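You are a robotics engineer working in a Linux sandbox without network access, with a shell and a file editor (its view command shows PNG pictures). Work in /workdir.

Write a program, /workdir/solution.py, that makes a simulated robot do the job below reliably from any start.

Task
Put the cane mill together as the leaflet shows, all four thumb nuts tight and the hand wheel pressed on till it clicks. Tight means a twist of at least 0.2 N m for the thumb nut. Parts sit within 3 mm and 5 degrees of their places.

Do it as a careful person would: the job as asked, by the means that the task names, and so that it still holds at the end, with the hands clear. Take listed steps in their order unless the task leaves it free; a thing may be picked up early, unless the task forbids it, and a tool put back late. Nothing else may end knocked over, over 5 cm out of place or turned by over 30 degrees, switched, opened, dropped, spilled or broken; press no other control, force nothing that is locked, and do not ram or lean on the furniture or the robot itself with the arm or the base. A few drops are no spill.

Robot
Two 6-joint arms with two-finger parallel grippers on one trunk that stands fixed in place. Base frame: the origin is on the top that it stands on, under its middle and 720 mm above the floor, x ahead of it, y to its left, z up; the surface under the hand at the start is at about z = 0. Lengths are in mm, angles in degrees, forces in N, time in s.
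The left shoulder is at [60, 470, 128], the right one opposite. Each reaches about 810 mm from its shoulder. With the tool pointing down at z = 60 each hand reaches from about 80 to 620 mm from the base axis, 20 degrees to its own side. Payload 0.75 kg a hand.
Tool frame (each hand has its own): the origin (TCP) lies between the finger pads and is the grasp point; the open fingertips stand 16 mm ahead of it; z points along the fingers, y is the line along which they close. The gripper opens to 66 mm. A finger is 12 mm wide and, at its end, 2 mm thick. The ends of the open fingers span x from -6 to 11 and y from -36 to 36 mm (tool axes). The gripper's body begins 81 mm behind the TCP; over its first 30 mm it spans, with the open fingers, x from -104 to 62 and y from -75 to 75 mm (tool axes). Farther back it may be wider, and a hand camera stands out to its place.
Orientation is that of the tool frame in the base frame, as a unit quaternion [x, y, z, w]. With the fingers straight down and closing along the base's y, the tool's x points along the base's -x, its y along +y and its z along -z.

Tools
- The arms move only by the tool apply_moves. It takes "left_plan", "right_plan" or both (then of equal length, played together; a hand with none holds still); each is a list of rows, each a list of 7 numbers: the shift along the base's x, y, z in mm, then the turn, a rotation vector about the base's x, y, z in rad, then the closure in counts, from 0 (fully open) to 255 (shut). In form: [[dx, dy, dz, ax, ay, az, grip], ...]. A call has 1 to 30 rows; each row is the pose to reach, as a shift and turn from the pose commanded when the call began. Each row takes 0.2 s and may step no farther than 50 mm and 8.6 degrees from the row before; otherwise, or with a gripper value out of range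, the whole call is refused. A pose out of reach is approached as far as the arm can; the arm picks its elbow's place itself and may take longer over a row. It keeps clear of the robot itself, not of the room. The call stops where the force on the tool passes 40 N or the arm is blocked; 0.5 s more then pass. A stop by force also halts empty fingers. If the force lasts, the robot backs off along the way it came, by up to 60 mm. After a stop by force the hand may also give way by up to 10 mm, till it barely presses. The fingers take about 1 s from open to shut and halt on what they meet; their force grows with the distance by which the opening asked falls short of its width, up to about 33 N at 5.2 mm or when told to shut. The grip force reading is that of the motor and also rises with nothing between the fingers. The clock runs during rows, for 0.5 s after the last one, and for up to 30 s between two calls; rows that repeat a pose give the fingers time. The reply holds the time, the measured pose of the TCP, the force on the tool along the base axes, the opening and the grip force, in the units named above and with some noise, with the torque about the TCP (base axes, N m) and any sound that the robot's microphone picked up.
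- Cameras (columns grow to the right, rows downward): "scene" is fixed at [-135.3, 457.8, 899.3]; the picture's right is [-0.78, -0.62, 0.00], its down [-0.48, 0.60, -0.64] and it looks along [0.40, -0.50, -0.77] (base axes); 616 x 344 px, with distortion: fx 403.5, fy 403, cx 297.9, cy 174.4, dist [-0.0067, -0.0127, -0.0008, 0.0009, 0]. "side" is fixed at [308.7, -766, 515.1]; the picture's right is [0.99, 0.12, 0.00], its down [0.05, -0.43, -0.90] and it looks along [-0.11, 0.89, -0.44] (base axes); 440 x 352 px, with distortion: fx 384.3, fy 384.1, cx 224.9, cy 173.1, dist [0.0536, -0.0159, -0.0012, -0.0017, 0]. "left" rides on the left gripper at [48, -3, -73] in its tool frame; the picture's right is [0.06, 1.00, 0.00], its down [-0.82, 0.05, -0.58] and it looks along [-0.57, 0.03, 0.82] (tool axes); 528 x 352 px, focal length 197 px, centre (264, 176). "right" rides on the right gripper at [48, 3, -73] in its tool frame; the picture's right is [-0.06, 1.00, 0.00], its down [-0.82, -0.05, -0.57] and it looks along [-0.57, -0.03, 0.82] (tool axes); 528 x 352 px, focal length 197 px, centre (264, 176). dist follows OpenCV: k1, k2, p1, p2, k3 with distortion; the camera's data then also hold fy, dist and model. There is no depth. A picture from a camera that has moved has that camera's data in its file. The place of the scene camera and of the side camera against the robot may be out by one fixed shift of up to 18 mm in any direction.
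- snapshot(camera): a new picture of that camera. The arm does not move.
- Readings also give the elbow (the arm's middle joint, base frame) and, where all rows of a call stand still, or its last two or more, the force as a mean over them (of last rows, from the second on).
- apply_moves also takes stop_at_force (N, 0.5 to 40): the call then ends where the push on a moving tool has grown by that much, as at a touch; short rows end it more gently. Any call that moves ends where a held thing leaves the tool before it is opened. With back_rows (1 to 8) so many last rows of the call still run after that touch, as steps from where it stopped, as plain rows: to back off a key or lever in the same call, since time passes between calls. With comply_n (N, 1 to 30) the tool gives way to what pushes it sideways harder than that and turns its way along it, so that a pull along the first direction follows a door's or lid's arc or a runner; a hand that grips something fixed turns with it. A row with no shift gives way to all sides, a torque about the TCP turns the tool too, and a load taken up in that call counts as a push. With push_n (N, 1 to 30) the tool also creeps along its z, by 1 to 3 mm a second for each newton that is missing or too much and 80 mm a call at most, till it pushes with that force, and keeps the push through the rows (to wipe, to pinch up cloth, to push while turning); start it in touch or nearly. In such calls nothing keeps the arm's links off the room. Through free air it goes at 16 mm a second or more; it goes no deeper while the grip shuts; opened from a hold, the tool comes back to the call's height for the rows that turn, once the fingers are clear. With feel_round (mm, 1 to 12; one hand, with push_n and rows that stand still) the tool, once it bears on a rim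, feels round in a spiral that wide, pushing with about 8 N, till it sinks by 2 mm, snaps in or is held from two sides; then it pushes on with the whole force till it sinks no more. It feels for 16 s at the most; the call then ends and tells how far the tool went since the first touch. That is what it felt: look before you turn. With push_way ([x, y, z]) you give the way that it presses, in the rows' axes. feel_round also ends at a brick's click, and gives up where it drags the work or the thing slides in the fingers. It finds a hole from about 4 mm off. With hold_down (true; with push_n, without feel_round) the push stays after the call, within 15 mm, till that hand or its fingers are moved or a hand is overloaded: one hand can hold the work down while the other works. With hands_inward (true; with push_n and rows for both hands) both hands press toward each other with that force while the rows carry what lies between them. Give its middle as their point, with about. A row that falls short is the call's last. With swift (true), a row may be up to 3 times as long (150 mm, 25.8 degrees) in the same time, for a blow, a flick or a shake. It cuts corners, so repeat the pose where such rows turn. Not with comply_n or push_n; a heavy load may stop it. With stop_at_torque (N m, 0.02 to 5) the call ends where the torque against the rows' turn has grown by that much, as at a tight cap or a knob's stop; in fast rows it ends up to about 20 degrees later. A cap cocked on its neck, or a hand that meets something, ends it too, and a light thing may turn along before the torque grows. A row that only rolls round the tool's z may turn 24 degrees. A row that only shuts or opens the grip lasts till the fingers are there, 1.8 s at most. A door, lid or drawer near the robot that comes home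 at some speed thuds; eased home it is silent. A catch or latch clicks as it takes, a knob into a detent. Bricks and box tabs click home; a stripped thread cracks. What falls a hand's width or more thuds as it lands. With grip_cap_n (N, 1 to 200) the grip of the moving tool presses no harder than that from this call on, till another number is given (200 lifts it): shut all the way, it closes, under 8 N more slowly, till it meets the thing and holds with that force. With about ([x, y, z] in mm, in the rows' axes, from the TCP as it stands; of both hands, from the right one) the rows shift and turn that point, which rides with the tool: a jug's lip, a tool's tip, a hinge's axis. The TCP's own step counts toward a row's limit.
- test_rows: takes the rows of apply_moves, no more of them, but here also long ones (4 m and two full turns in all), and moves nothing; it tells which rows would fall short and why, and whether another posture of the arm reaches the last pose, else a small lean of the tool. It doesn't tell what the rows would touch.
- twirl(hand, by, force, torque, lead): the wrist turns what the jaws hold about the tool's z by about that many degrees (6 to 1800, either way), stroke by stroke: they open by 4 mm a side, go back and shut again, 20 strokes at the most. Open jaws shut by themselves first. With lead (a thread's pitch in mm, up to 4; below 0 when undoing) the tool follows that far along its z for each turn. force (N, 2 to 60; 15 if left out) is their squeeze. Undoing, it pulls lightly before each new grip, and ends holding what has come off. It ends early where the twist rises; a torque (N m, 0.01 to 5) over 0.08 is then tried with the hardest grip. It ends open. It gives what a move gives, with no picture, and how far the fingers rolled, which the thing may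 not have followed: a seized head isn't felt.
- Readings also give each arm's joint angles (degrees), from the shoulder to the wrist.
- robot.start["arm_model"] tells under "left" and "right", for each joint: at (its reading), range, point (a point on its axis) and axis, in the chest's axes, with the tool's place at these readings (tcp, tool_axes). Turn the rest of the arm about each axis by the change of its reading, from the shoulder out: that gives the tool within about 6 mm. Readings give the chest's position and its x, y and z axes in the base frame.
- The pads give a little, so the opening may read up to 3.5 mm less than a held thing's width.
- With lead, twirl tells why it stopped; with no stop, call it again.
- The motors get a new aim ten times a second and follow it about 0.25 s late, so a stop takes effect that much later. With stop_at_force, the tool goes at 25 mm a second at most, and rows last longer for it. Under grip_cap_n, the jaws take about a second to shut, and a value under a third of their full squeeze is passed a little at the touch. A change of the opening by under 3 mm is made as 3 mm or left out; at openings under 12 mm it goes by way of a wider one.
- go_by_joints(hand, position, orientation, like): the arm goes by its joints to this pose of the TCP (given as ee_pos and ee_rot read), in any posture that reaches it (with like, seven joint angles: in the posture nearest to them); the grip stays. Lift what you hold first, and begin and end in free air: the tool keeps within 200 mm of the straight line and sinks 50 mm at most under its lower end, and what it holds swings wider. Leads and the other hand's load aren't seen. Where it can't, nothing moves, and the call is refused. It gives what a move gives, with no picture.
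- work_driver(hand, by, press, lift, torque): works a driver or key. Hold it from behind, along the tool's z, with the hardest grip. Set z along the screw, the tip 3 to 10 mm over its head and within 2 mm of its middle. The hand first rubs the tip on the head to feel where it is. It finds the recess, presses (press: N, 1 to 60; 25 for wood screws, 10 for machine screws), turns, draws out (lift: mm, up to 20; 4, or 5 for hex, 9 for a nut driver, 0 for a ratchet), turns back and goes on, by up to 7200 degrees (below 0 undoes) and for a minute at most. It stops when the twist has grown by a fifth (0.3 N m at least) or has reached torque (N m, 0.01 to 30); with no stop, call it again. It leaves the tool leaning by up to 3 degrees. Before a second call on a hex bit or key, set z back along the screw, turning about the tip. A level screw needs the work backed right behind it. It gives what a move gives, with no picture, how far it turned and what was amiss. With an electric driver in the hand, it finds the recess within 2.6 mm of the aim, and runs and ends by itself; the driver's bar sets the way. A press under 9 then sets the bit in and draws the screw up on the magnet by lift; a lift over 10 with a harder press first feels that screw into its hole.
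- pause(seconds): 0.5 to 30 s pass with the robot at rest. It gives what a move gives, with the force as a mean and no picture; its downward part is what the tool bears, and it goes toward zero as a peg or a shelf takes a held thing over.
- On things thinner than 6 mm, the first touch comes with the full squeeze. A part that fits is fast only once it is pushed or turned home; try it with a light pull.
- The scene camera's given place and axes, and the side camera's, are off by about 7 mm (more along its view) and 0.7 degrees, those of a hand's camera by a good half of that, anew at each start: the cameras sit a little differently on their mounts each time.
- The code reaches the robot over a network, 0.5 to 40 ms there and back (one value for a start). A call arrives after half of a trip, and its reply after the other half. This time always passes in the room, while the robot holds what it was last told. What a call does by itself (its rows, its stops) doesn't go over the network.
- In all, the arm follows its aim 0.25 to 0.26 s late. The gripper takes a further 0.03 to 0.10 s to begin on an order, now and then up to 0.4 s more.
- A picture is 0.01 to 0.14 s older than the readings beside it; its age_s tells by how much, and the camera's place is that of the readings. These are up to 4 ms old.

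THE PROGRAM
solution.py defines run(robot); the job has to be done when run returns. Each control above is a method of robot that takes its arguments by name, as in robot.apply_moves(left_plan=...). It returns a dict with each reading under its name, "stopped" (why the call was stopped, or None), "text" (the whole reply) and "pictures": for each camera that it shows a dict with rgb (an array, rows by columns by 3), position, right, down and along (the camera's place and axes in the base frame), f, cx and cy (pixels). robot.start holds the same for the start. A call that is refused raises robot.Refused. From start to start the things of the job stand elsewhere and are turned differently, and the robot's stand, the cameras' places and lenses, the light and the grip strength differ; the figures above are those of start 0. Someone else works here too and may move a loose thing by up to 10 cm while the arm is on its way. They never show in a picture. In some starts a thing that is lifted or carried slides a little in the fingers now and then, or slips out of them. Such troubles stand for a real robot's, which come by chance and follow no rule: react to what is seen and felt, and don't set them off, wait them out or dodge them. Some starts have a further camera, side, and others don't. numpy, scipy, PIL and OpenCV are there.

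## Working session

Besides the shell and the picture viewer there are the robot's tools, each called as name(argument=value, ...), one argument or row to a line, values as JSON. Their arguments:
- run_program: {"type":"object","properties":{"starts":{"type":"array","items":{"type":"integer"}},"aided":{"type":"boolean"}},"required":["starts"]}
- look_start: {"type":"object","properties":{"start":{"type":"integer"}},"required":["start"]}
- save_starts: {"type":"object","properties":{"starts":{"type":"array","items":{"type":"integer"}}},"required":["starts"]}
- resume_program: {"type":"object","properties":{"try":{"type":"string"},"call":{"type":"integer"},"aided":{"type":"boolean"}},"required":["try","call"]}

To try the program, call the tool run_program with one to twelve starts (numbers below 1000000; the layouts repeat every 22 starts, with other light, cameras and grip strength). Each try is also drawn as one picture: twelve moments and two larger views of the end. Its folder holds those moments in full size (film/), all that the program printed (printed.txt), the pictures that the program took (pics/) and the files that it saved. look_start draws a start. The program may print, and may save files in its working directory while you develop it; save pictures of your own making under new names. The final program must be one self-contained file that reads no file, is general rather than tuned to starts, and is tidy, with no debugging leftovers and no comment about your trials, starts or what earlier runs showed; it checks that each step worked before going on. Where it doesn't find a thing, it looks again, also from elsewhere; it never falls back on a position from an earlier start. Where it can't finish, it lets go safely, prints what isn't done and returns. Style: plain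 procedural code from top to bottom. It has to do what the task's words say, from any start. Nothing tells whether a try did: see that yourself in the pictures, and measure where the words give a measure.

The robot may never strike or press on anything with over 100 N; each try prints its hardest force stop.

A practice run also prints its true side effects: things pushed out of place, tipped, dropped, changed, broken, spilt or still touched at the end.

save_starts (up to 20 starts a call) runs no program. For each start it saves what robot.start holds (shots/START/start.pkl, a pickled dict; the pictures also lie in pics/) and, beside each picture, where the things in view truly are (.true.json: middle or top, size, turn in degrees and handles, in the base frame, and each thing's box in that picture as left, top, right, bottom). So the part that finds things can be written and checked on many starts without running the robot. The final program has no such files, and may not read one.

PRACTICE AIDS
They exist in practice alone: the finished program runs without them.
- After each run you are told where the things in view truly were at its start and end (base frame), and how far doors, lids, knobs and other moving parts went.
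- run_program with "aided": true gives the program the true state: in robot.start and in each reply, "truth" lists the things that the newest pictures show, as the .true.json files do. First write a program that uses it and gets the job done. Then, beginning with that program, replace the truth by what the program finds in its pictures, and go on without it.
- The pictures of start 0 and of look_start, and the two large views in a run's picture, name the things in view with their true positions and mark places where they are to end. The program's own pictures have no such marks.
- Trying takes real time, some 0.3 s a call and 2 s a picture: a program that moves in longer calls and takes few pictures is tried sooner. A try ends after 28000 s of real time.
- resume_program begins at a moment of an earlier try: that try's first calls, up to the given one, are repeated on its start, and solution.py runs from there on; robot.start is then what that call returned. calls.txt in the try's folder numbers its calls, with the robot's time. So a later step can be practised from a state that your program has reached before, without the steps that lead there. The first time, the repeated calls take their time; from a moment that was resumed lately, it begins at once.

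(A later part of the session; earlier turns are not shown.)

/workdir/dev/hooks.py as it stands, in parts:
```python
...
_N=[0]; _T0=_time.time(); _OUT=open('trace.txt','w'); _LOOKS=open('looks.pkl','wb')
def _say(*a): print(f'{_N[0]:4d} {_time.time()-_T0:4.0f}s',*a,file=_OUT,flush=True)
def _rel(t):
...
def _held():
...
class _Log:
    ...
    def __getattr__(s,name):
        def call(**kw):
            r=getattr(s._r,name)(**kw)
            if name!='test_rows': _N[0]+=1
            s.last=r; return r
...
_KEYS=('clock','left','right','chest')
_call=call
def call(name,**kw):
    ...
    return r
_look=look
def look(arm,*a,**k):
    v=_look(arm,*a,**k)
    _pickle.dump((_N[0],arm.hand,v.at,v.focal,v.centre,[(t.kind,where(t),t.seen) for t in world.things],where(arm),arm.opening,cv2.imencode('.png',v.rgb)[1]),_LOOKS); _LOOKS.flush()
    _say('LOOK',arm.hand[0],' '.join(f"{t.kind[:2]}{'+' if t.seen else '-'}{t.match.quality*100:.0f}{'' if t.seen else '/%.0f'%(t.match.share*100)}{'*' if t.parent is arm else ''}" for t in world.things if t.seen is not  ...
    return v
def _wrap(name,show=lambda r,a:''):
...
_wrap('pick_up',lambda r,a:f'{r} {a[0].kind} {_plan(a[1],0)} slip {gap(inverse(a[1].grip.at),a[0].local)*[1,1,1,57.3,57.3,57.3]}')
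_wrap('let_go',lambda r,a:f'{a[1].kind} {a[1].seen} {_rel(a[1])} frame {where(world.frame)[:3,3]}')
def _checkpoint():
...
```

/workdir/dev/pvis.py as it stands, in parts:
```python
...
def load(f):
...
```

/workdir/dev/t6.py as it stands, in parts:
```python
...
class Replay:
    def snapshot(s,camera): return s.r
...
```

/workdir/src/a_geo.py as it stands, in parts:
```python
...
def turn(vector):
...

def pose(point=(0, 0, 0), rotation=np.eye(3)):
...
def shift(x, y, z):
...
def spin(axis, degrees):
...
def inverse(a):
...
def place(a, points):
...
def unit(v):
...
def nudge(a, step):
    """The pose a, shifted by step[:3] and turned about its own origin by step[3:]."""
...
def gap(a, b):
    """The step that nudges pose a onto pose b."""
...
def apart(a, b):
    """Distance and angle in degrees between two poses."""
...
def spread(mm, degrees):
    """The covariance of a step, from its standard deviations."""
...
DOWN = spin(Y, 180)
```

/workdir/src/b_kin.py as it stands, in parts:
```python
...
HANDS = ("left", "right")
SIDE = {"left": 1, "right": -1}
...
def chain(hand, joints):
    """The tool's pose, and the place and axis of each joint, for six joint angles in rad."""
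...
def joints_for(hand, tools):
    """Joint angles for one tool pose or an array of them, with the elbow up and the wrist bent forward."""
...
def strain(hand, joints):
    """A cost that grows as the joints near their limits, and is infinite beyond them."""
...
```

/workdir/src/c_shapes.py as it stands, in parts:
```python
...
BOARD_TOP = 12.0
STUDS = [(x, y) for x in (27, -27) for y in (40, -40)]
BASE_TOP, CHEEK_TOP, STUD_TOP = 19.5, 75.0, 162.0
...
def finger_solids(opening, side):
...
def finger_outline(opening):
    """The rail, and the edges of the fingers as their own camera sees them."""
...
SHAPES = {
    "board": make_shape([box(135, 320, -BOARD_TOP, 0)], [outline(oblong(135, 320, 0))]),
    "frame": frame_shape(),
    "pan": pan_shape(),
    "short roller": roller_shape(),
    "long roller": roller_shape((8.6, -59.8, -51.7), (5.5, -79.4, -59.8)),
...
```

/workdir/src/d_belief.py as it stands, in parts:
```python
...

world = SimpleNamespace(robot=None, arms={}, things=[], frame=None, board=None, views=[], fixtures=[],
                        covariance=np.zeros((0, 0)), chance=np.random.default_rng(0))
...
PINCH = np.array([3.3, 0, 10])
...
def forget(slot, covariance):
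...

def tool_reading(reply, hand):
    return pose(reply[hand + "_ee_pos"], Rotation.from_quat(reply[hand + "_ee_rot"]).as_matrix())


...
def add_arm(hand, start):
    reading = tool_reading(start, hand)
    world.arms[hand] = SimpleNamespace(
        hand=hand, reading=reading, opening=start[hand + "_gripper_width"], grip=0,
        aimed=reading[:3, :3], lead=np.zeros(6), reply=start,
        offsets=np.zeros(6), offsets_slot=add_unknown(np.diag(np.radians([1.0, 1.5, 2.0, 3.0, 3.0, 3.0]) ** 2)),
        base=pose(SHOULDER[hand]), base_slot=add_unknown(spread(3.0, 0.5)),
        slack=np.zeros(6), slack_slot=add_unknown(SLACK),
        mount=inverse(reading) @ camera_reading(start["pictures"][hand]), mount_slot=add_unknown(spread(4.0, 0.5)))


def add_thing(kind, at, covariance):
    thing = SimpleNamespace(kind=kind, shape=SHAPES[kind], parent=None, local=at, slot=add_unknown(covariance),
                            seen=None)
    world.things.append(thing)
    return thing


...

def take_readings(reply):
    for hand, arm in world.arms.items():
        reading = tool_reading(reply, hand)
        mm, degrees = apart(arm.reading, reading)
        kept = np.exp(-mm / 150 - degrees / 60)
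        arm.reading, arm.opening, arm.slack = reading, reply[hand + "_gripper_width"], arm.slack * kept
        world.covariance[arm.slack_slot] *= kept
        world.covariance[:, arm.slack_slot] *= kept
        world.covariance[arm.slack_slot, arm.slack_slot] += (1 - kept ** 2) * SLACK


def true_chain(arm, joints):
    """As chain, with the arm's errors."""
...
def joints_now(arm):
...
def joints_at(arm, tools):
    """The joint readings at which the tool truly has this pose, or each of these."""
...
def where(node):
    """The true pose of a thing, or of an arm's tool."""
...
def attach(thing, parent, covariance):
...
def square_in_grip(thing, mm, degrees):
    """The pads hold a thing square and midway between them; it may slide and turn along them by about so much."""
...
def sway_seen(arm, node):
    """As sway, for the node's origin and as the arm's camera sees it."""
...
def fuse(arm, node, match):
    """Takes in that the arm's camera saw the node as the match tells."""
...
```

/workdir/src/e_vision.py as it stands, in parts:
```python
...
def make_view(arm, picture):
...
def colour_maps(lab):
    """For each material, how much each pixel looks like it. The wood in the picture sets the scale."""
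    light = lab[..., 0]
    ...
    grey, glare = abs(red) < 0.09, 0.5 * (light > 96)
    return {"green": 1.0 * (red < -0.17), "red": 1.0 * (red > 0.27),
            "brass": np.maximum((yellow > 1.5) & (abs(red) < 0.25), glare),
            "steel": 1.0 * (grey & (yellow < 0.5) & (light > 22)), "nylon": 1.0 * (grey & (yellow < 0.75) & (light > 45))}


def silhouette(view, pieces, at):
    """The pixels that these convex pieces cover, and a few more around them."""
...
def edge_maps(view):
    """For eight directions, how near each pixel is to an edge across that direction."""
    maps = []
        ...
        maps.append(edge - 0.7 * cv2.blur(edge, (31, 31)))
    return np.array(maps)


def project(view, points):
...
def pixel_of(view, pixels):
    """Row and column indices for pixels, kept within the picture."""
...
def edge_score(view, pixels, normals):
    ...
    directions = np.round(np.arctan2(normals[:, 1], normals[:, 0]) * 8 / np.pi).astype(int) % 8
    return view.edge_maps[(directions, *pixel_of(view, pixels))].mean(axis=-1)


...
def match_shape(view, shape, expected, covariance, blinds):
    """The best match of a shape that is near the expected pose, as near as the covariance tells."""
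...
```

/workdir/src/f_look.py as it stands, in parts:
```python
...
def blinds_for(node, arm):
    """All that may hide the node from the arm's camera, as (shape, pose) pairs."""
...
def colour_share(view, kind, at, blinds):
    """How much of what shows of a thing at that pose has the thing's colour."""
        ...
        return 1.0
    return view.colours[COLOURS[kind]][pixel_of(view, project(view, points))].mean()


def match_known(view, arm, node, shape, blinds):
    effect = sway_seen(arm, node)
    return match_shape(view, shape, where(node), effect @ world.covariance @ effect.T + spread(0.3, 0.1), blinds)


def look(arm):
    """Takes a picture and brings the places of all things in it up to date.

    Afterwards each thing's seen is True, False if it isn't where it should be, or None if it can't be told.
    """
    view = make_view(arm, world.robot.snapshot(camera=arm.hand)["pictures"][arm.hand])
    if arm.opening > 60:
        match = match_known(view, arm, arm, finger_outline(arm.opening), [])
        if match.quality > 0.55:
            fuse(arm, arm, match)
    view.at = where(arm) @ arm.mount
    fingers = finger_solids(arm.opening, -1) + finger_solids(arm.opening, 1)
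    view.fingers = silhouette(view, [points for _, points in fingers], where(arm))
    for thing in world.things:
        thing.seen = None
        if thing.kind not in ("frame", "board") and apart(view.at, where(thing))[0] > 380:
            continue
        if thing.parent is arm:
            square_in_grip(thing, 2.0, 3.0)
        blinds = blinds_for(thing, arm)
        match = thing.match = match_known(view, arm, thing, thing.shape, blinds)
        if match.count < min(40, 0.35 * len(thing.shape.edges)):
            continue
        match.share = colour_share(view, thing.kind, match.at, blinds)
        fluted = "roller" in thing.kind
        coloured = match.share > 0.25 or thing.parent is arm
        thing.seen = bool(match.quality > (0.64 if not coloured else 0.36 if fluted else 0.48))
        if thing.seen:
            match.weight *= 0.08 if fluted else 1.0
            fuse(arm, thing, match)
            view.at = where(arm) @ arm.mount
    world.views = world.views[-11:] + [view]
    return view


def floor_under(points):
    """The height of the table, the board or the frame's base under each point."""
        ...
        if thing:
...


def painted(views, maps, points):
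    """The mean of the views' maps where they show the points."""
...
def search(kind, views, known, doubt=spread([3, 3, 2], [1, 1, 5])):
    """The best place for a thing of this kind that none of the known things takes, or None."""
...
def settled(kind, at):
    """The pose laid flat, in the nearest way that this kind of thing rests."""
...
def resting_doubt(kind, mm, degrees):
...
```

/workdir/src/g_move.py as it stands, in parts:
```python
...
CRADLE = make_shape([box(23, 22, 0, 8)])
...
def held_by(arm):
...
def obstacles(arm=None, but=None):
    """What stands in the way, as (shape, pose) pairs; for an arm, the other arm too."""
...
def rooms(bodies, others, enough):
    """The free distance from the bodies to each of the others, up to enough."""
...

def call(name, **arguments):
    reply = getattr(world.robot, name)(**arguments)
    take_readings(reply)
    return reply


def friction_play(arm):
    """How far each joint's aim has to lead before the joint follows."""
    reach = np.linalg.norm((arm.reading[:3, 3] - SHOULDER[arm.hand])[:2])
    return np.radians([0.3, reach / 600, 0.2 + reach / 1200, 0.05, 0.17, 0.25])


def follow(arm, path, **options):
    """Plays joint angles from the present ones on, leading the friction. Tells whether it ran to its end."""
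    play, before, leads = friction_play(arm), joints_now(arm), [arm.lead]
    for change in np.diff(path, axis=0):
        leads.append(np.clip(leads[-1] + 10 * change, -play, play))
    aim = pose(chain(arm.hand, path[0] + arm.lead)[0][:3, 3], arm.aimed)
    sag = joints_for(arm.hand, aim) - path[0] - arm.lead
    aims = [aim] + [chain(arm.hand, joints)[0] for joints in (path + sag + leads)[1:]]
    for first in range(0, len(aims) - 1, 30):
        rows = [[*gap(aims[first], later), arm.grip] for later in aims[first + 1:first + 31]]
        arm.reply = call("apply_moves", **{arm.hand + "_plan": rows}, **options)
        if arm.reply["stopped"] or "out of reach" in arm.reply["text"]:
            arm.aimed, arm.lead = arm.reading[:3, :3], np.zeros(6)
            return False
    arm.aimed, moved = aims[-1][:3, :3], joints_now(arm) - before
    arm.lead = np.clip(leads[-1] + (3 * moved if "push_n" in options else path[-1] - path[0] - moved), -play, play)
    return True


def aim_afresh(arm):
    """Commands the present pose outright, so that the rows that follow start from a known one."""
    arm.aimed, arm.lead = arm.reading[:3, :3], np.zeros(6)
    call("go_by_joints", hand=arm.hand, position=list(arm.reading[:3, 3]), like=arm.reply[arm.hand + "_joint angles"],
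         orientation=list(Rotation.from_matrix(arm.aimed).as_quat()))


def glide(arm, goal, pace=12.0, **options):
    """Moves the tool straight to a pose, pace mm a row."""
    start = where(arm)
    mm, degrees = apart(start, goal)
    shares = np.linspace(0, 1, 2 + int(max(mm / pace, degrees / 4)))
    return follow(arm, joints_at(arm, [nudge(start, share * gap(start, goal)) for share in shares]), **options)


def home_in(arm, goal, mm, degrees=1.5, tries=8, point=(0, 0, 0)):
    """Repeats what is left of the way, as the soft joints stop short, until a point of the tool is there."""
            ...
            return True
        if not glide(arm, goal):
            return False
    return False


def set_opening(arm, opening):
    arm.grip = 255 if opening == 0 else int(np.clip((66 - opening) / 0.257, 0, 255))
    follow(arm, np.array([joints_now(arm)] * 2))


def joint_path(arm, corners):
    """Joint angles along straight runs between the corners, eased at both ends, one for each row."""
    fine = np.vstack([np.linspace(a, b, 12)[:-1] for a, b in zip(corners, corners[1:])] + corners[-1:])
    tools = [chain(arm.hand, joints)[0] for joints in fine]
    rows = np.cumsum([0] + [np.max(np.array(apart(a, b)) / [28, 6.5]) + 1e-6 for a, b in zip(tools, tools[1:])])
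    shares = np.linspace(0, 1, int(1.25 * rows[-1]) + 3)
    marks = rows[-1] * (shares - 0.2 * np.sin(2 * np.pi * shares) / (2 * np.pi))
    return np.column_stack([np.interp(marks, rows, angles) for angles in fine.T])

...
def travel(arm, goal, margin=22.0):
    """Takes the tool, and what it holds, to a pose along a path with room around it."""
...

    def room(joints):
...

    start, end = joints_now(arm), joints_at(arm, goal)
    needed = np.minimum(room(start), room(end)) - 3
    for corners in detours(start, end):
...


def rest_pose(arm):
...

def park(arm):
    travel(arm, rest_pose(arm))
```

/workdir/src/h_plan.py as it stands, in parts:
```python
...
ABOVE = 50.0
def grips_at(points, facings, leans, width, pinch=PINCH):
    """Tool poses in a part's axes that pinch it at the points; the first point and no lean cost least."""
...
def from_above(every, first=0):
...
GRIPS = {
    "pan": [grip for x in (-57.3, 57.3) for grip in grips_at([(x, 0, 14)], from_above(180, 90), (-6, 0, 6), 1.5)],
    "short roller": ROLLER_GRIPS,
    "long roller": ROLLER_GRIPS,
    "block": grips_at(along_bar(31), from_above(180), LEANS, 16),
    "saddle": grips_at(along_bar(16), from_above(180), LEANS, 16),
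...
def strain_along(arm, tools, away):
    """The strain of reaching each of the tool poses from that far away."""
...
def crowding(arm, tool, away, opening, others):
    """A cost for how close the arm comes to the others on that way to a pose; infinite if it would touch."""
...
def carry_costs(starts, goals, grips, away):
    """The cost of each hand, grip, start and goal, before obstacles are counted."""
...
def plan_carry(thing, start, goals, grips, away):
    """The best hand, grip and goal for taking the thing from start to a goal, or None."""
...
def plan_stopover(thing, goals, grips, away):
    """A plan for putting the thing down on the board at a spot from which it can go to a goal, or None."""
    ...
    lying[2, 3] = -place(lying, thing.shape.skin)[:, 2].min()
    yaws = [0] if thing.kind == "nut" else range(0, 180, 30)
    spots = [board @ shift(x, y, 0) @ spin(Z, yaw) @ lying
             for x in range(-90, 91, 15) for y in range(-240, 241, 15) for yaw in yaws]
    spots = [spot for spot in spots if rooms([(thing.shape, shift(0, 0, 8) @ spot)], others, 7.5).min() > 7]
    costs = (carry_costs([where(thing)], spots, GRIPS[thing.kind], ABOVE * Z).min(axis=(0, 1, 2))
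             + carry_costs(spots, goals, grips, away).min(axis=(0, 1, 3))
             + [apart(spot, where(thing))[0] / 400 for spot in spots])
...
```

```bash
cd /workdir && cp -r src /tmp/src_v1 && python3 - <<'E'
import re
def sub(f,a,b,n=1):
    s=open(f).read(); assert a in s,(f,a); open(f,'w').write(s.replace(a,b) if n==0 else s.replace(a,b,n))
# belief
sub('src/d_belief.py','''                            seen=None)''','''                            seen=None, lost=False)''')
sub('src/d_belief.py','''def tool_reading(''','''def loosen(thing, covariance):
    world.covariance[thing.slot, thing.slot] += covariance


def need(condition, trouble):
    if not condition:
        raise RuntimeError(trouble)


def tool_reading(''')
sub('src/d_belief.py','''        arm.reading, arm.opening, arm.slack = reading, reply[hand + "_gripper_width"], arm.slack * kept
''','''        arm.reading, arm.opening, arm.slack = reading, reply[hand + "_gripper_width"], arm.slack * kept
''')
sub('src/d_belief.py','''aimed=reading[:3, :3], lead=np.zeros(6), reply=start,''','''aimed=reading[:3, :3], lead=np.zeros(6),''')
sub('src/d_belief.py','''world = SimpleNamespace(robot=None, arms={},''','''world = SimpleNamespace(robot=None, reply=None, arms={},''')
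sub('src/d_belief.py','''def take_readings(reply):
''','''def take_readings(reply):
    world.reply = reply
''')
# vision memory
sub('src/e_vision.py','''    return {"green": 1.0 * (red < -0.17), "red": 1.0 * (red > 0.27),
            "brass": np.maximum((yellow > 1.5) & (abs(red) < 0.25), glare),
            "steel": 1.0 * (grey & (yellow < 0.5) & (light > 22)), "nylon": 1.0 * (grey & (yellow < 0.75) & (light > 45))}''',
'''    maps = {"green": red < -0.17, "red": red > 0.27, "brass": np.maximum((yellow > 1.5) & (abs(red) < 0.25), glare),
            "steel": grey & (yellow < 0.5) & (light > 22), "nylon": grey & (yellow < 0.75) & (light > 45)}
    return {colour: values.astype("f2") for colour, values in maps.items()}''')
sub('src/e_vision.py','''    return np.array(maps)''','''    return np.array(maps, "f2")''')
sub('src/e_vision.py','''    return view.edge_maps[(directions, *pixel_of(view, pixels))].mean(axis=-1)''','''    return view.edge_maps[(directions, *pixel_of(view, pixels))].mean(axis=-1, dtype="f4")''')
sub('src/f_look.py','''pixel_of(view, project(view, points))].mean()''','''pixel_of(view, project(view, points))].mean(dtype="f4")''')
# look
s=open('src/f_look.py').read()
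a=s.index('def match_known'); b=s.index('def floor_under')
s=s[:a]+'''def match_known(view, arm, node, shape, blinds):
    effect = sway_seen(arm, node)
    return match_shape(view, shape, where(node), effect @ world.covariance @ effect.T + spread(0.3, 0.1), blinds)


def sight(view, arm, thing):
    """The match of a thing in the view; its seen is None where too little shows to tell."""
    blinds = blinds_for(thing, arm)
    match = match_known(view, arm, thing, thing.shape, blinds)
    match.seen = None
    if match.count >= min(40, 0.35 * len(thing.shape.edges)):
        coloured = thing.parent is arm or colour_share(view, thing.kind, match.at, blinds) > 0.25
        match.seen = bool(match.quality > (0.64 if not coloured else 0.36 if "roller" in thing.kind else 0.48))
    return match


def sight_shifted(view, arm, thing):
    """As sight, for a thing that may have slid a little; what is known of it is loosened only if that helps."""
    match, before = sight(view, arm, thing), (thing.local, world.covariance.copy())
    if match.seen is not None and match.quality < 0.62:
        if thing.parent is arm:
            square_in_grip(thing, 6.0, 12.0)
        else:
            loosen(thing, resting_doubt(thing.kind, 7, 5))
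        wider = sight(view, arm, thing)
        if wider.seen and wider.quality > match.quality + 0.07:
            return wider
        thing.local, world.covariance = before
    return match


def look(arm, *watched):
    """Takes a picture and brings the places of all things in it up to date.

    The frame, what is held and the watched things are also sought round their places.
    Afterwards each thing's seen is True, False if it isn't where it should be, or None if it can't be told.
    """
    view = make_view(arm, world.robot.snapshot(camera=arm.hand)["pictures"][arm.hand])
    if arm.opening > 60:
        match = match_known(view, arm, arm, finger_outline(arm.opening), [])
        if match.quality > 0.55:
            fuse(arm, arm, match)
    view.at = where(arm) @ arm.mount
    fingers = finger_solids(arm.opening, -1) + finger_solids(arm.opening, 1)
    view.fingers = silhouette(view, [points for _, points in fingers], where(arm))
    for thing in world.things:
        thing.seen = None
        if thing.kind not in ("frame", "board") and apart(view.at, where(thing))[0] > 380:
            continue
        if thing.parent is arm:
            square_in_grip(thing, 2.0, 3.0)
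        may_slide = thing.parent is arm or any(thing is other for other in (world.frame, *watched))
        match = thing.match = (sight_shifted if may_slide else sight)(view, arm, thing)
        thing.seen = match.seen
        if thing.seen:
            match.weight *= 0.08 if "roller" in thing.kind else 1.0
            fuse(arm, thing, match)
            view.at = where(arm) @ arm.mount
    world.views = world.views[-11:] + [view]
    return view


'''+s[b:]
open('src/f_look.py','w').write(s)
# moving
s=open('src/g_move.py').read()
a=s.index('def call('); b=s.index('def friction_play')
s=s[:a]+'''def call(name, **arguments):
    """Calls a control of the robot. A stop that wasn't asked for is a trouble."""
    reply = getattr(world.robot, name)(**arguments)
    take_readings(reply)
    moved = [arm for hand, arm in world.arms.items() if hand + "_plan" in arguments or hand == arguments.get("hand")]
    stopped = reply["stopped"] or ("a pose is out of reach" if "out of reach" in reply["text"] else "")
    for arm in moved:
        if stopped or name == "go_by_joints":
            arm.aimed, arm.lead = arm.reading[:3, :3], np.zeros(6)
        for thing in held_by(arm):
            if arm.grip == 255 and ("left the tool" in stopped or arm.opening < 0.3 * thing.grip.width):
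                attach(thing, None, spread(10, 10))
                thing.lost = True
                need(False, f"the {thing.kind} slipped out of the fingers")
    need(not stopped or "grew by the amount asked" in stopped, stopped)
    return reply


'''+s[b:]
a=s.index('def follow('); b=s.index('def glide')
s=s[:a]+'''def follow(arm, path, **options):
    """Plays joint angles from the present ones on, leading the friction."""
    play, before, leads = friction_play(arm), joints_now(arm), [arm.lead]
    for change in np.diff(path, axis=0):
        leads.append(np.clip(leads[-1] + 10 * change, -play, play))
    aim = pose(chain(arm.hand, path[0] + arm.lead)[0][:3, 3], arm.aimed)
    sag = joints_for(arm.hand, aim) - path[0] - arm.lead
    aims = [aim] + [chain(arm.hand, joints)[0] for joints in (path + sag + leads)[1:]]
    for first in range(0, len(aims) - 1, 30):
        rows = [[*gap(aims[first], later), arm.grip] for later in aims[first + 1:first + 31]]
        call("apply_moves", **{arm.hand + "_plan": rows}, **options)
        arm.aimed = aims[first + len(rows)][:3, :3]
    moved = joints_now(arm) - before
    arm.lead = np.clip(leads[-1] + (3 * moved if "push_n" in options else path[-1] - path[0] - moved), -play, play)


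def aim_afresh(arm):
    """Commands the present pose outright, so that the rows that follow start from a known one."""
    call("go_by_joints", hand=arm.hand, position=arm.reading[:3, 3].tolist(), like=world.reply[arm.hand + "_joint angles"],
         orientation=Rotation.from_matrix(arm.reading[:3, :3]).as_quat().tolist())


def roll(arm, degrees, advance=0.0, **options):
    """Turns the last joint alone, and advances along its axis. Tells whether it went all the way."""
    axis, count = arm.aimed[:, 2], 1 + int(abs(degrees) / 20)
    rows = [[*(share * advance * axis), *(share * np.radians(degrees) * axis), arm.grip]
            for share in np.arange(1, count + 1) / count]
    stopped = call("apply_moves", **{arm.hand + "_plan": rows}, **options)["stopped"]
    if not stopped:
        arm.aimed = turn(np.radians(degrees) * axis) @ arm.aimed
        arm.lead[5] = np.sign(degrees) * friction_play(arm)[5]
    return not stopped


'''+s[b:]
s=s.replace('''    return follow(arm, joints_at(arm, [nudge(start''','''    follow(arm, joints_at(arm, [nudge(start''')
s=s.replace('''        if not glide(arm, goal):
            return False
    return False
''','''        glide(arm, goal)
    return False


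def press(arm, goal, way, force):
    """Glides to the goal while pushing that way with that force."""
    ahead = chain(arm.hand, joints_at(arm, pose(20 * way) @ where(arm)))[0]
    glide(arm, goal, push_n=force, push_way=unit(ahead[:3, 3] - arm.reading[:3, 3]).tolist())


def retreat(arm, away):
    """Backs the tool off in a straight line, with care at first."""
    start, length = where(arm), np.linalg.norm(away)
    for mm in (7, 18, 45, 80, 120, 160):
        glide(arm, pose(min(mm, length) * unit(away)) @ start)
        if mm >= length:
            break
''')
s=s.replace('''    start, end = joints_now(arm), joints_at(arm, goal)
    needed''','''    start, end = joints_now(arm), joints_at(arm, goal)
    needed''')
s=s.replace('''def park(arm):
    travel(arm, rest_pose(arm))
''','''def park(arm):
    if apart(where(arm), rest_pose(arm))[0] > 40:
        travel(arm, rest_pose(arm))


def use(arm):
    """Gets the other arm out of the way."""
    for other in world.arms.values():
        if other is not arm:
            park(other)
''')
open('src/g_move.py','w').write(s)
# planning
sub('src/h_plan.py','''range(0, 180, 30)
    spots = [board @ shift(x, y, 0) @ spin(Z, yaw) @ lying
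             for x in range(-90, 91, 15) for y in range(-240, 241, 15) for yaw in yaws]
    spots = [spot for spot in spots if rooms([(thing.shape, shift(0, 0, 8) @ spot)], others, 7.5).min() > 7]
    costs = (carry_costs([where(thing)], spots, GRIPS[thing.kind], ABOVE * Z).min(axis=(0, 1, 2))
             + carry_costs(spots, goals, grips, away).min(axis=(0, 1, 3))''','''range(0, 180, 45)
    spots = [board @ shift(x, y, 0) @ spin(Z, yaw) @ lying
             for x in range(-90, 91, 20) for y in range(-240, 241, 20) for yaw in yaws]
    spots = [spot for spot in spots if abs((inverse(board) @ spot)[1, 3]) > 100 or (inverse(board) @ spot)[0, 3] < -30]
    spots = [spot for spot in spots if rooms([(thing.shape, shift(0, 0, 8) @ spot)], others, 7.5).min() > 7]
    costs = (carry_costs([where(thing)], spots, GRIPS[thing.kind], ABOVE * Z).min(axis=(0, 1, 2))
             + carry_costs(spots, goals, grips, away).min(axis=(0, 1, 3))''')
E
cat > src/i_find.py <<'E'
# ---------------------------------------------------------------- finding the parts

KIT = ("wheel", "cover", "saddle", "saddle", "nut", "nut", "nut", "nut", "pan", "short roller", "short roller",
       "block", "block")
VIEWPOINTS = ((200, 170, 230, -65, 10), (290, 170, 210, -120, 5), (230, 270, 140, -85, 0),
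              (185, 240, 150, 0, -14), (210, 190, 150, 80, -5), (190, 90, 225, -15, -14))


def viewpoint(arm, x, y, z, yaw, pitch):
    side = SIDE[arm.hand]
    return shift(x, side * y, z) @ spin(Z, side * yaw) @ spin(Y, -pitch) @ DOWN


def find_frame(arm, view):
    found = search("frame", [view], [], spread([8, 8, 10], [3, 3, 7]))
    if found:
        world.frame = add_thing("frame", settled("frame", found.at), resting_doubt("frame", 30, 10))
        fuse(arm, world.frame, found.match)
        world.board = add_thing("board", where(world.frame) @ shift(-45, 0, 0), spread([8, 8, 0.05], [0.02, 0.02, 1.5]))


def look_around(scatter):
    """Each hand looks over its half of the board, from the viewpoints or scattered about them."""
    for arm in world.arms.values():
        use(arm)
        set_opening(arm, 66)
        for spot in VIEWPOINTS:
            tool = viewpoint(arm, *(spot + scatter * world.chance.uniform([-25, -10, 0, -30, -5], [10, 40, 25, 30, 5])))
            if np.isfinite(strain(arm.hand, joints_at(arm, tool)) + crowding(arm, tool, Z, 66, obstacles(arm))):
                travel(arm, tool)
                view = look(arm)
                if world.frame is None:
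                    find_frame(arm, view)


def look_over(point, count):
    """Looks down at a point from that many sides."""
    tools = np.array([grip.at for height in (130, 180, 230)
                      for grip in grips_at([point], from_above(30), (-15, 0, 15), 66, (0, 0, height))])
    arms, others = list(world.arms.values()), obstacles()
    costs = np.array([strain_along(arm, tools, 10 * Z) for arm in arms]) + tools[:, 2, 3] / 50
    while count and np.isfinite(costs.min()):
        hand, index = np.unravel_index(costs.argmin(), costs.shape)
        costs[hand, index] = np.inf
        if crowding(arms[hand], tools[index], 10 * Z, 66, others) == 0:
            use(arms[hand])
            travel(arms[hand], tools[index])
            set_opening(arms[hand], 66)
            look(arms[hand])
            costs += 3 * np.maximum(tools[:, :3, 0] @ tools[index, :3, 0], 0) + 2 * (np.arange(2) != hand)[:, None]
            count -= 1


def fresh(views):
    """The views, with their places worked out from what is now known of the arms."""
    for view in views:
        view.at = true_chain(view.arm, view.joints)[0] @ view.arm.mount
    return views


def locate(kind):
    """The resting pose of a thing of this kind that isn't known yet. Looks again until it shows."""
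    for scatter in (0.5, 1, 1, None):
        found = search(kind, fresh(world.views), world.things)
        if found:
            return settled(kind, found.at)
        need(scatter, f"the {kind} is nowhere to be seen")
        look_around(scatter)


def find_again(thing):
    point = where(thing)[:3, 3] * [1, 1, 0] + BOARD_TOP * Z
    gone = [other for other in world.things if other is thing or other.parent is thing]
    world.things, world.views = [other for other in world.things if all(other is not one for one in gone)], []
    look_over(point, 2)
    thing.parent, thing.local, thing.lost = None, locate(thing.kind), False
    forget(thing.slot, resting_doubt(thing.kind, 3, 3))
    world.things = gone + world.things if thing is world.frame else world.things + gone


def survey():
    for scatter in (0, 1, 1):
        if world.frame is None:
            look_around(scatter)
    need(world.frame, "the frame is nowhere to be seen")
    for kind in KIT:
        add_thing(kind, locate(kind), resting_doubt(kind, 2, 2))
    rollers = [thing for thing in world.things if thing.kind == "short roller"]
    steel = [view.colours["steel"] for view in world.views]
    longer = max(rollers, key=lambda roller: painted(
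        world.views, steel, place(where(roller), np.outer(range(-76, -55, 2), Z))).mean())
    longer.kind, longer.shape = "long roller", SHAPES["long roller"]
    for roller in rollers:
        world.fixtures.append((CRADLE, pose([*where(roller)[:2, 3], BOARD_TOP], where(world.board)[:3, :3])))
E
cat > src/j_task.py <<'E'
# ---------------------------------------------------------------- taking and leaving things

def confirm(arm, thing):
    """Looks, and makes sure that the thing is about where it should be."""
    look(arm, thing)
    thing.lost = not thing.seen and thing.parent is None
    need(thing.seen, f"the {thing.kind} isn't seen where it should be")


def grasp(thing, plan, approach=ABOVE):
    arm, grip = plan.arm, plan.grip

    def over(height):
        return shift(0, 0, height) @ where(thing) @ grip.at

    use(arm)
    set_opening(arm, grip.width + 20)
    travel(arm, over(approach))
    loosen(thing, resting_doubt(thing.kind, 3, 3))
    confirm(arm, thing)
    home_in(arm, over(22), 3, tries=4)
    confirm(arm, thing)
    need(np.isfinite(crowding(arm, over(0), 22 * Z, arm.opening - 4, obstacles(but=thing))),
         f"there is no room for the fingers round the {thing.kind}")
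    home_in(arm, over(8), 2.5, tries=4, point=PINCH)
    home_in(arm, over(0), 1.8, point=PINCH)
    set_opening(arm, 0)
    need(max(grip.width - 4, 0.6) < arm.opening < grip.width + 3, f"the fingers missed the {thing.kind}")
    thing.grip = grip
    attach(thing, arm, spread(1.5, 2.5))


def pick_up(thing, plan):
    grasp(thing, plan)
    glide(plan.arm, shift(0, 0, ABOVE) @ where(plan.arm))
    confirm(plan.arm, thing)


def let_go(thing, parent, at, away):
    """Opens the fingers and backs off; the thing should then have about that pose on that parent."""
    arm = thing.parent
    set_opening(arm, arm.opening + 12)
    attach(thing, parent, spread([2.5, 2.5, 3], 2) if parent else resting_doubt(thing.kind, 4, 4))
    thing.local = at
    retreat(arm, away)
    look(arm, thing)


def set_down(thing, goal):
    arm = thing.parent

    def over(height):
        return shift(0, 0, height) @ goal @ inverse(thing.local)

    travel(arm, over(ABOVE))
    look(arm)
    for height, mm in ((20, 3), (8, 2.5), (0, 2)):
        home_in(arm, over(height), mm, tries=4, point=thing.local[:3, 3])
    let_go(thing, None, settled(thing.kind, where(thing)), ABOVE * Z)


# ---------------------------------------------------------------- putting parts in their seats
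# A seat is a pose in the frame's axes. A part goes in against the direction out, over the last
# entry mm; one that is let go drop mm short slides home by itself.

def make_step(name, kind, seat, entry, drop=0.0, out=Z):
    turns = range(0, 360, 18) if kind in ROUND else (0, 180)
    return SimpleNamespace(name=name, kind=kind, seats=[seat @ spin(Z, angle) for angle in turns], seat=seat,
                           entry=entry, drop=drop, out=out, thing=None)


ROUND = ("short roller", "long roller", "nut", "wheel")
THREAD_TOP, COVER_TOP, PITCH = 155.0, 144.2, 1.25
PAN = make_step("juice pan", "pan", shift(0, 0, BASE_TOP), 143)
SHORT_ROLLER = make_step("short roller", "short roller", shift(0, 0, CHEEK_TOP) @ spin(X, -90), 108)
BLOCKS = [make_step(hand + " block", "block", shift(0, 40 * SIDE[hand], CHEEK_TOP), 87, 4) for hand in HANDS[::-1]]
LONG_ROLLER = make_step("long roller", "long roller", shift(0, 0, 117) @ spin(X, -90), 66)
SADDLES = [make_step(hand + " saddle", "saddle", shift(0, 40 * SIDE[hand], 117), 45, 10) for hand in HANDS]
COVER = make_step("cover", "cover", shift(0, 0, 141), 21)
NUTS = [make_step(f"thumb nut {1 + index}", "nut", shift(*STUDS[stud], THREAD_TOP), STUD_TOP - THREAD_TOP)
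        for index, stud in enumerate((0, 3, 1, 2))]
WHEEL = make_step("hand wheel", "wheel", shift(0, -59.8, 117) @ spin(X, 90), 20, out=-Y)


def on_frame(thing):
    return inverse(where(world.frame)) @ where(thing)


def misfit(step):
    """How far out of its seat the part still is, how far beside it, and by how many degrees it is turned."""
    off = gap(step.seat, on_frame(step.thing))
    if step.kind in ROUND:
        off[3:] = np.arccos(np.clip(step.seat[:3, 2] @ on_frame(step.thing)[:3, 2], -1, 1)) * X
    height = off[:3] @ step.out
    return height, np.linalg.norm(off[:3] - height * step.out), np.degrees(np.linalg.norm(off[3:]))


def way_out(step):
    return where(world.frame)[:3, :3] @ step.out


def tool_for(step, height):
    """The tool's pose that holds the part so far out of its seat."""
    return where(world.frame) @ pose(height * step.out) @ step.seat @ inverse(step.thing.local)


def fetch(step):
    """Picks the part up in a grip that lets it go to its seat; where there is none, by way of another spot."""
    frame = where(world.frame)
    goals = [frame @ pose(step.drop * step.out) @ seat for seat in step.seats]
    away = (step.entry + 15 - step.drop) * way_out(step)
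    step.thing = thing = step.thing or min((thing for thing in world.things if thing.kind == step.kind and not thing.parent),
                                           key=lambda thing: apart(where(thing), goals[0])[0])
    plan = plan_carry(thing, where(thing), goals, GRIPS[step.kind], away)
    if plan is None:
        stopover = plan_stopover(thing, goals, GRIPS[step.kind], away)
        need(stopover, f"no hand can take the {step.kind}")
        pick_up(thing, stopover)
        set_down(thing, stopover.goal)
        plan = plan_carry(thing, where(thing), goals, GRIPS[step.kind], away)
        need(plan, f"no hand can bring the {step.kind} to its seat")
    step.seat = pose(-step.drop * step.out) @ inverse(frame) @ plan.goal
    pick_up(thing, plan)


def enter(step):
    """Brings the part before its seat. One with holes is pressed on lightly until it has found the studs."""
    arm, point = step.thing.parent, step.thing.local[:3, 3]
    travel(arm, tool_for(step, step.entry + 16))
    loosen(world.frame, resting_doubt("frame", 1, 0.5))
    confirm(arm, step.thing)
    world.frame.lost = world.frame.seen is False
    need(not world.frame.lost, "the frame isn't where it was")
    home_in(arm, tool_for(step, step.entry + 8), 2.5, tries=5, point=point)
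    look(arm)
    if step.kind not in ("pan", "short roller", "long roller"):
        depth = step.entry - (10 if step is WHEEL else 4.5)
        for _ in range(16):
            if misfit(step)[0] > depth:
                press(arm, tool_for(step, max(misfit(step)[0] - 3, depth - 1)), -way_out(step), 5)
        look(arm)
        need(misfit(step)[0] < depth + 1.5 and misfit(step)[1] < 3.5, f"the {step.kind} doesn't go on")


def lower(step):
    arm = step.thing.parent
    for _ in range(24):
        left = misfit(step)[0] - step.drop
        if left > 1.5:
            glide(arm, tool_for(step, step.drop + left - min(left, max(14 if left > 20 else 0, 0.6 * left + 1))))
    look(arm)
    if step.kind in ("pan", "short roller", "long roller"):
        for _ in range(6):
            if misfit(step)[1] > 1.2:
                glide(arm, tool_for(step, 0.5))
    need(misfit(step)[0] < step.drop + 4 and misfit(step)[1] < 5, f"the {step.kind} doesn't go down")


def fit(step):
    """Puts a part into its seat from above, or mends how it sits there."""
    if step.thing and step.thing.parent is world.frame:
        grasp(step.thing, step, ABOVE + step.entry)
    else:
        if not (step.thing and step.thing.parent):
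            fetch(step)
        enter(step)
    step.arm, step.grip = step.thing.parent, step.thing.grip
    if step.kind != "nut":
        lower(step)
    height = misfit(step)[0]
    let_go(step.thing, world.frame, step.seat, max(step.entry + 12 - height, 35) * Z)
    if not step.thing.seen:
        look_over(where(step.thing)[:3, 3], 1)
    height, beside, degrees = misfit(step)
    need(step.thing.seen, f"the {step.kind} isn't seen in its seat")
    need(height < 4 and beside < 2.4 and degrees < (8 if step.kind == "nut" else 4), f"the {step.kind} doesn't sit right")
E
cat > src/k_nuts.py <<'E'
# ---------------------------------------------------------------- the thumb nuts

NUT_OPENING, NUT_GRIP_HEIGHT, TIGHT = 39.0, 18.5, 0.2


def spindle(arm):
    return np.degrees(joints_now(arm)[5])


def over_nut(arm, step, angle, height=0.0):
    """The tool's pose upright on the nut's axis, with the last joint at that angle."""
    z = np.clip(on_frame(step.thing)[2, 3], COVER_TOP, STUD_TOP) + NUT_GRIP_HEIGHT + height
    tool = where(world.frame) @ shift(*step.seat[:2, 3], z) @ DOWN
    return tool @ spin(Z, angle - np.degrees(joints_at(arm, tool)[5]))


def plan_strokes(step):
    """The hand that best turns the nut, and the widest span of its last joint that has room."""
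    arm = min(world.arms.values(), key=lambda arm: strain_along(arm, over_nut(arm, step, 0), 30 * Z))
    others, spans = obstacles(but=step.thing), [[]]
    for angle in range(-150, 151, 10):
        if np.isfinite(crowding(arm, over_nut(arm, step, angle), 10 * Z, NUT_OPENING, others)):
            spans[-1].append(angle)
        else:
            spans.append([])
    span = max(spans, key=len)
    need(len(span) > 6, "there is no room to turn the nut")
    return arm, span[0], span[-1]


def grip_nut(arm, step, angle):
    """Turns the open fingers to that angle, centres them on the nut and shuts them."""
    roll(arm, angle - spindle(arm))
    loosen(step.thing, spread([0.5, 0.5, 1.0], 1))
    look(arm, step.thing)
    home_in(arm, over_nut(arm, step, spindle(arm)), 2.0, 2.0, tries=6)
    set_opening(arm, 0)
    need(22 < arm.opening < 28, "the fingers missed the nut")


def twist(arm):
    """Turns on in a few small steps. The torque then borne by the wrist, with its own friction."""
    torques = []
    for _ in range(4):
        roll(arm, 3)
        torques.append(-np.dot(world.reply[arm.hand + "_moment"], arm.reading[:3, 2]))
    return np.median(torques[1:])


def tighten(step):
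    """Runs the nut down stroke by stroke, until the hardest grip can't turn it further."""
    arm, first, last = plan_strokes(step)
    use(arm)
    set_opening(arm, NUT_OPENING)
    travel(arm, over_nut(arm, step, first, 35))
    aim_afresh(arm)
    friction = twist(arm)
    confirm(arm, step.thing)
    home_in(arm, over_nut(arm, step, spindle(arm), 14), 2.5, 2.0, tries=4)
    angle, torque, seated = first, 0.0, on_frame(step.thing)[2, 3] < COVER_TOP + 2
    for _ in range(3 + 5400 // (last - first)):
        grip_nut(arm, step, angle)
        if seated:
            torque = twist(arm) - friction
        if torque < TIGHT:
            stroke = last - spindle(arm)
            seated = not roll(arm, stroke, PITCH * stroke / 360, stop_at_torque=0.15)
            step.thing.local = shift(0, 0, -PITCH * (spindle(arm) - angle) / 360) @ step.thing.local
        set_opening(arm, NUT_OPENING)
        if torque >= TIGHT:
            break
    retreat(arm, 35 * Z)
    look(arm, step.thing)
    need(torque >= TIGHT, "the nut doesn't get tight")
    need(on_frame(step.thing)[2, 3] < COVER_TOP + 3, "the nut binds before it is down")


# ---------------------------------------------------------------- the hand wheel

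GEAR_FACE = 62.4


def back_roller(arm):
    """Sets the shut fingertips against the gear at the long roller's far end."""
    def behind(distance, angle):
        end = on_frame(LONG_ROLLER.thing)[1, 3] + GEAR_FACE
        return where(world.frame) @ shift(0, end + distance, 117) @ spin(X, 90) @ spin(Z, angle) @ shift(-PINCH[0], 0, -16)

    away, others = -45 * way_out(WHEEL), obstacles(arm)
    angle = min(range(0, 360, 15), key=lambda angle: strain_along(arm, behind(13, angle), away * [1, 1, 0])
                + crowding(arm, behind(13, angle), away, 0, others))
    set_opening(arm, 40)
    travel(arm, behind(50, angle))
    look(arm, LONG_ROLLER.thing)
    set_opening(arm, 0)
    home_in(arm, behind(15, angle), 3, tries=4)
    home_in(arm, behind(2, angle), 3, tries=4)


def fit_wheel(step):
    """Slides the wheel onto the long roller and squeezes it home between the two hands."""
    if not (step.thing and step.thing.parent):
        fetch(step)
    arm = step.thing.parent
    other = next(other for other in world.arms.values() if other is not arm)
    enter(step)
    back_roller(other)
    clicked = False
    for force in (6, 16, 24, 27, 30, 30):
        if not clicked:
            rows = {hand + "_plan": [[0, 0, 0, 0, 0, 0, 255]] * 8 for hand in HANDS}
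            text = call("apply_moves", **rows, push_n=force, hands_inward=True)["text"]
            clicked = any(sound in text.partition("heard:")[2] for sound in ("snap", "click"))
    aim_afresh(other)
    aim_afresh(arm)
    retreat(other, -45 * way_out(step))
    loosen(world.frame, resting_doubt("frame", 2, 1))
    look(arm)
    need(clicked, "the wheel doesn't click home")
    for _ in range(8):
        if abs(misfit(step)[0]) > 1:
            glide(arm, tool_for(step, 0))
    let_go(step.thing, world.frame, on_frame(step.thing), 50 * way_out(step))
E
cat > src/l_run.py <<'E'
# ---------------------------------------------------------------- the job

JOB = ([(fit, step) for step in (PAN, SHORT_ROLLER, *BLOCKS, LONG_ROLLER, *SADDLES, COVER)]
       + [(action, step) for step in NUTS for action in (fit, tighten)]
       + [(tighten, step) for step in NUTS] + [(fit_wheel, WHEEL)])


def recover(step):
    """Gets the hands clear of the work, and finds what has gone missing."""
    for arm in world.arms.values():
        if apart(where(arm), rest_pose(arm))[0] < 40:
            continue
        level = abs(where(arm)[2, 2]) < 0.4
        if not held_by(arm):
            set_opening(arm, min(arm.opening + 12, 66))
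            retreat(arm, -45 * where(arm)[:3, 2] if level else 45 * Z)
        elif misfit(step)[1] < 15 and misfit(step)[0] < step.entry + 10:
            retreat(arm, (step.entry + 16 - misfit(step)[0]) * way_out(step))
    for thing in [thing for thing in world.things if thing.lost]:
        find_again(thing)


def carry_out(action, step):
    for tries_left in range(5, -1, -1):
        try:
            return action(step)
        except (RuntimeError, world.robot.Refused) as trouble:
            need(tries_left, str(trouble))
            print(f"{step.name}: {trouble}; trying again")
            recover(step)


def run(robot):
    world.robot, world.reply = robot, robot.start
    for hand in HANDS:
        add_arm(hand, robot.start)
    for arm in world.arms.values():
        x, y, z = arm.reading[:3, 3]
        glide(arm, pose([min(x, 240), y, max(z, 250)], arm.reading[:3, :3]), 25)
    for arm in world.arms.values():
        park(arm)
        aim_afresh(arm)
    survey()
    assemble()


def assemble():
    while JOB:
        carry_out(*JOB[0])
        JOB.pop(0)
    for arm in world.arms.values():
        park(arm)
E
python3 - <<'E'
s=open('/workdir/dev/hooks.py').read()
a=s.index('_call=call'); b=s.index('_look=look')
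s=s[:a]+'''_take=take_readings; _cur=[None]
def take_readings(r):
    _take(r); name,kw=_cur[0]; hs=[h for h in HANDS if h+'_plan' in kw or kw.get('hand')==h]
    opts={k:v for k,v in kw.items() if not k.endswith('_plan') and k not in('push_way','position','like','orientation','hand')}
    notes=[l for l in r['text'].split('\\n') if not l.startswith(_KEYS) and l!=r['stopped']]
    st=(r['stopped'] or '').replace('; the commanded pose is now the measured one','')
    for h in hs or HANDS[:1]:
        rows=kw.get(h+'_plan',[[0]*7]); a=world.arms[h]
        _say('   ',name[:5] if name!='apply_moves' else '',h[0],len(rows),np.array(rows[-1][:3],float),'F',np.round(r[h+'_wrist_force']).astype(int),'w',a.opening,' '.join(f'{k[:7]}={v}' for k,v in opts.items()),_held() or where(a)[:3,3],'!' if (st and 'grew' not in st) or notes else '',st,' | '.join(notes))
_call=call
def call(name,**kw):
    _cur[0]=(name,kw); return _call(name,**kw)
'''+s[b:]
s=s.replace("""{'' if t.seen else '/%.0f'%(t.match.share*100)}""","")
a=s.index("_wrap('let_go'"); 
s=s[:a]+'''_wrap('let_go',lambda r,a:f'{a[0].kind} {a[0].seen} {_rel(a[0])} frame {where(world.frame)[:3,3]}')
_wrap('twist',lambda r,a:'%.2f'%r)
_wrap('plan_strokes',lambda r,a:f'{r[0].hand} {r[1:]}')
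_wrap('find_again',lambda r,a:f'{a[0].kind} {where(a[0])[:3,3]} {_rel(a[0])}')
_ALL=[PAN,SHORT_ROLLER,*BLOCKS,LONG_ROLLER,*SADDLES,COVER,*NUTS,WHEEL]; _NJOB=len(JOB)
def _checkpoint():
    keep={k:v for k,v in vars(world).items() if k not in('robot','views','reply')}
    for t in world.things: t.match=None
    _pickle.dump((keep,[{k:v for k,v in vars(s).items() if k in('thing','seat','arm','grip')} for s in _ALL],_N[0],_NJOB-len(JOB)),open(f'cp{_N[0]}.pkl','wb'))
_carry_out=carry_out
def carry_out(action,step):
    _checkpoint(); _say('STEP',action.__name__,step.name)
    if globals().get('_STOP')==step.name: raise SystemExit
    r=_carry_out(action,step)
    if action.__name__!='fit': _say('DONE',_rel(step.thing))
    return r
_recover=recover
def recover(*a):
    _say('TROUBLE',str(_sys.exc_info()[1]).replace('; the commanded pose is now the measured one','')); return _recover(*a)
_run=run
def run(robot):
    robot=_Log(robot)
    try:
        if globals().get('_RESUME'):
            keep,steps,_N[0],*done=_pickle.load(open(_RESUME,'rb')); vars(world).update(keep); world.robot=robot; world.reply=robot.start
            for s,t in zip(_ALL,steps): vars(s).update(t if done else {'thing':t})
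            del JOB[:done[0] if done else sum(t is not None for t in steps)]
            for t in world.things: t.shape=SHAPES[t.kind]; t.lost=False
            for a in world.arms.values():
                if not hasattr(a,'aimed'): aim_afresh(a)
            assemble()
        else: _run(robot)
        _checkpoint()
    except SystemExit: pass
    except Exception:
        import traceback; e=_sys.exc_info(); _say('ERROR',repr(e[1]),[f'{f.name}:{f.lineno}' for f in traceback.extract_tb(e[2]) if f.name!='g'])
    _say('END')
'''
open('/workdir/dev/hooks.py','w').write(s)
E
dev/mk.sh 020_start0/cp358.pkl
```

```text
(no output)
```

resume_program(
  try="020_start0",
  call=358,
)

```text
start 0: the program ran to its end; ended at 1379 s after 738 calls; force stops 0; side effects: none; picture: runs/027_start0/film.png
truly, at the start (base frame, mm): cane mill frame middle [266.0, -3.0, 93.0], turned -94.0 degrees; short roller middle [127.0, 234.0, 35.0], turned -4.0 degrees; long roller middle [201.0, 227.0, 35.0], turned -4.0 degrees; juice pan middle [307.0, 155.0, 24.0], turned -94.0 degrees; nylon block middle [321.0, 284.0, 33.0], turned -94.0 degrees; brass saddle middle [286.0, -157.0, 24.0], turned -94.0 degrees; nylon block middle [317.0, 229.0, 33.0], turned -94.0 degrees; brass saddle middle [152.0, -148.0, 24.0], turned -94.0 degrees; mill cover middle [283.0, -260.0, 23.0], turned -94.0 degrees; thumb nut middle [131.0, 96.0, 20.0], turned -94.0 degrees; thumb nut middle [127.0, 36.0, 20.0], turned -94.0 degrees; thumb nut middle [123.0, -24.0, 20.0], turned -94.0 degrees; thumb nut middle [119.0, -84.0, 20.0], turned -94.0 degrees; hand wheel middle [140.0, -252.0, 41.0], turned -94.0 degrees; cane mill leaflet middle [497.0, 23.0, 333.0], turned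 -88.0 degrees; cane mill board middle [222.0, 0.0, 12.0], turned -94.0 degrees
truly, at the end (base frame, mm): cane mill frame middle [267.0, -3.0, 93.0], turned -94.0 degrees; short roller middle [267.0, 2.0, 86.0], turned -4.0 degrees; long roller middle [266.0, -12.0, 128.0], turned -4.0 degrees; juice pan middle [267.0, -2.0, 44.0], turned -93.0 degrees; nylon block middle [269.0, 38.0, 108.0], turned -94.0 degrees; brass saddle middle [269.0, 38.0, 141.0], turned -94.0 degrees; nylon block middle [264.0, -42.0, 108.0], turned -94.0 degrees; brass saddle middle [264.0, -42.0, 141.0], turned -94.0 degrees; mill cover middle [268.0, -4.0, 164.0], turned -94.0 degrees; thumb nut middle [243.0, 39.0, 165.0], turned 13.0 degrees; thumb nut middle [297.0, 36.0, 165.0], turned 33.0 degrees; thumb nut middle [238.0, -41.0, 165.0], turned -82.0 degrees; thumb nut middle [291.0, -44.0, 165.0], turned -43.0 degrees; hand wheel middle [261.0, -92.0, 127.0], turned -4.0 degrees; cane mill board middle [222.0, 0.0, 12.0], turned -94.0 degrees
```

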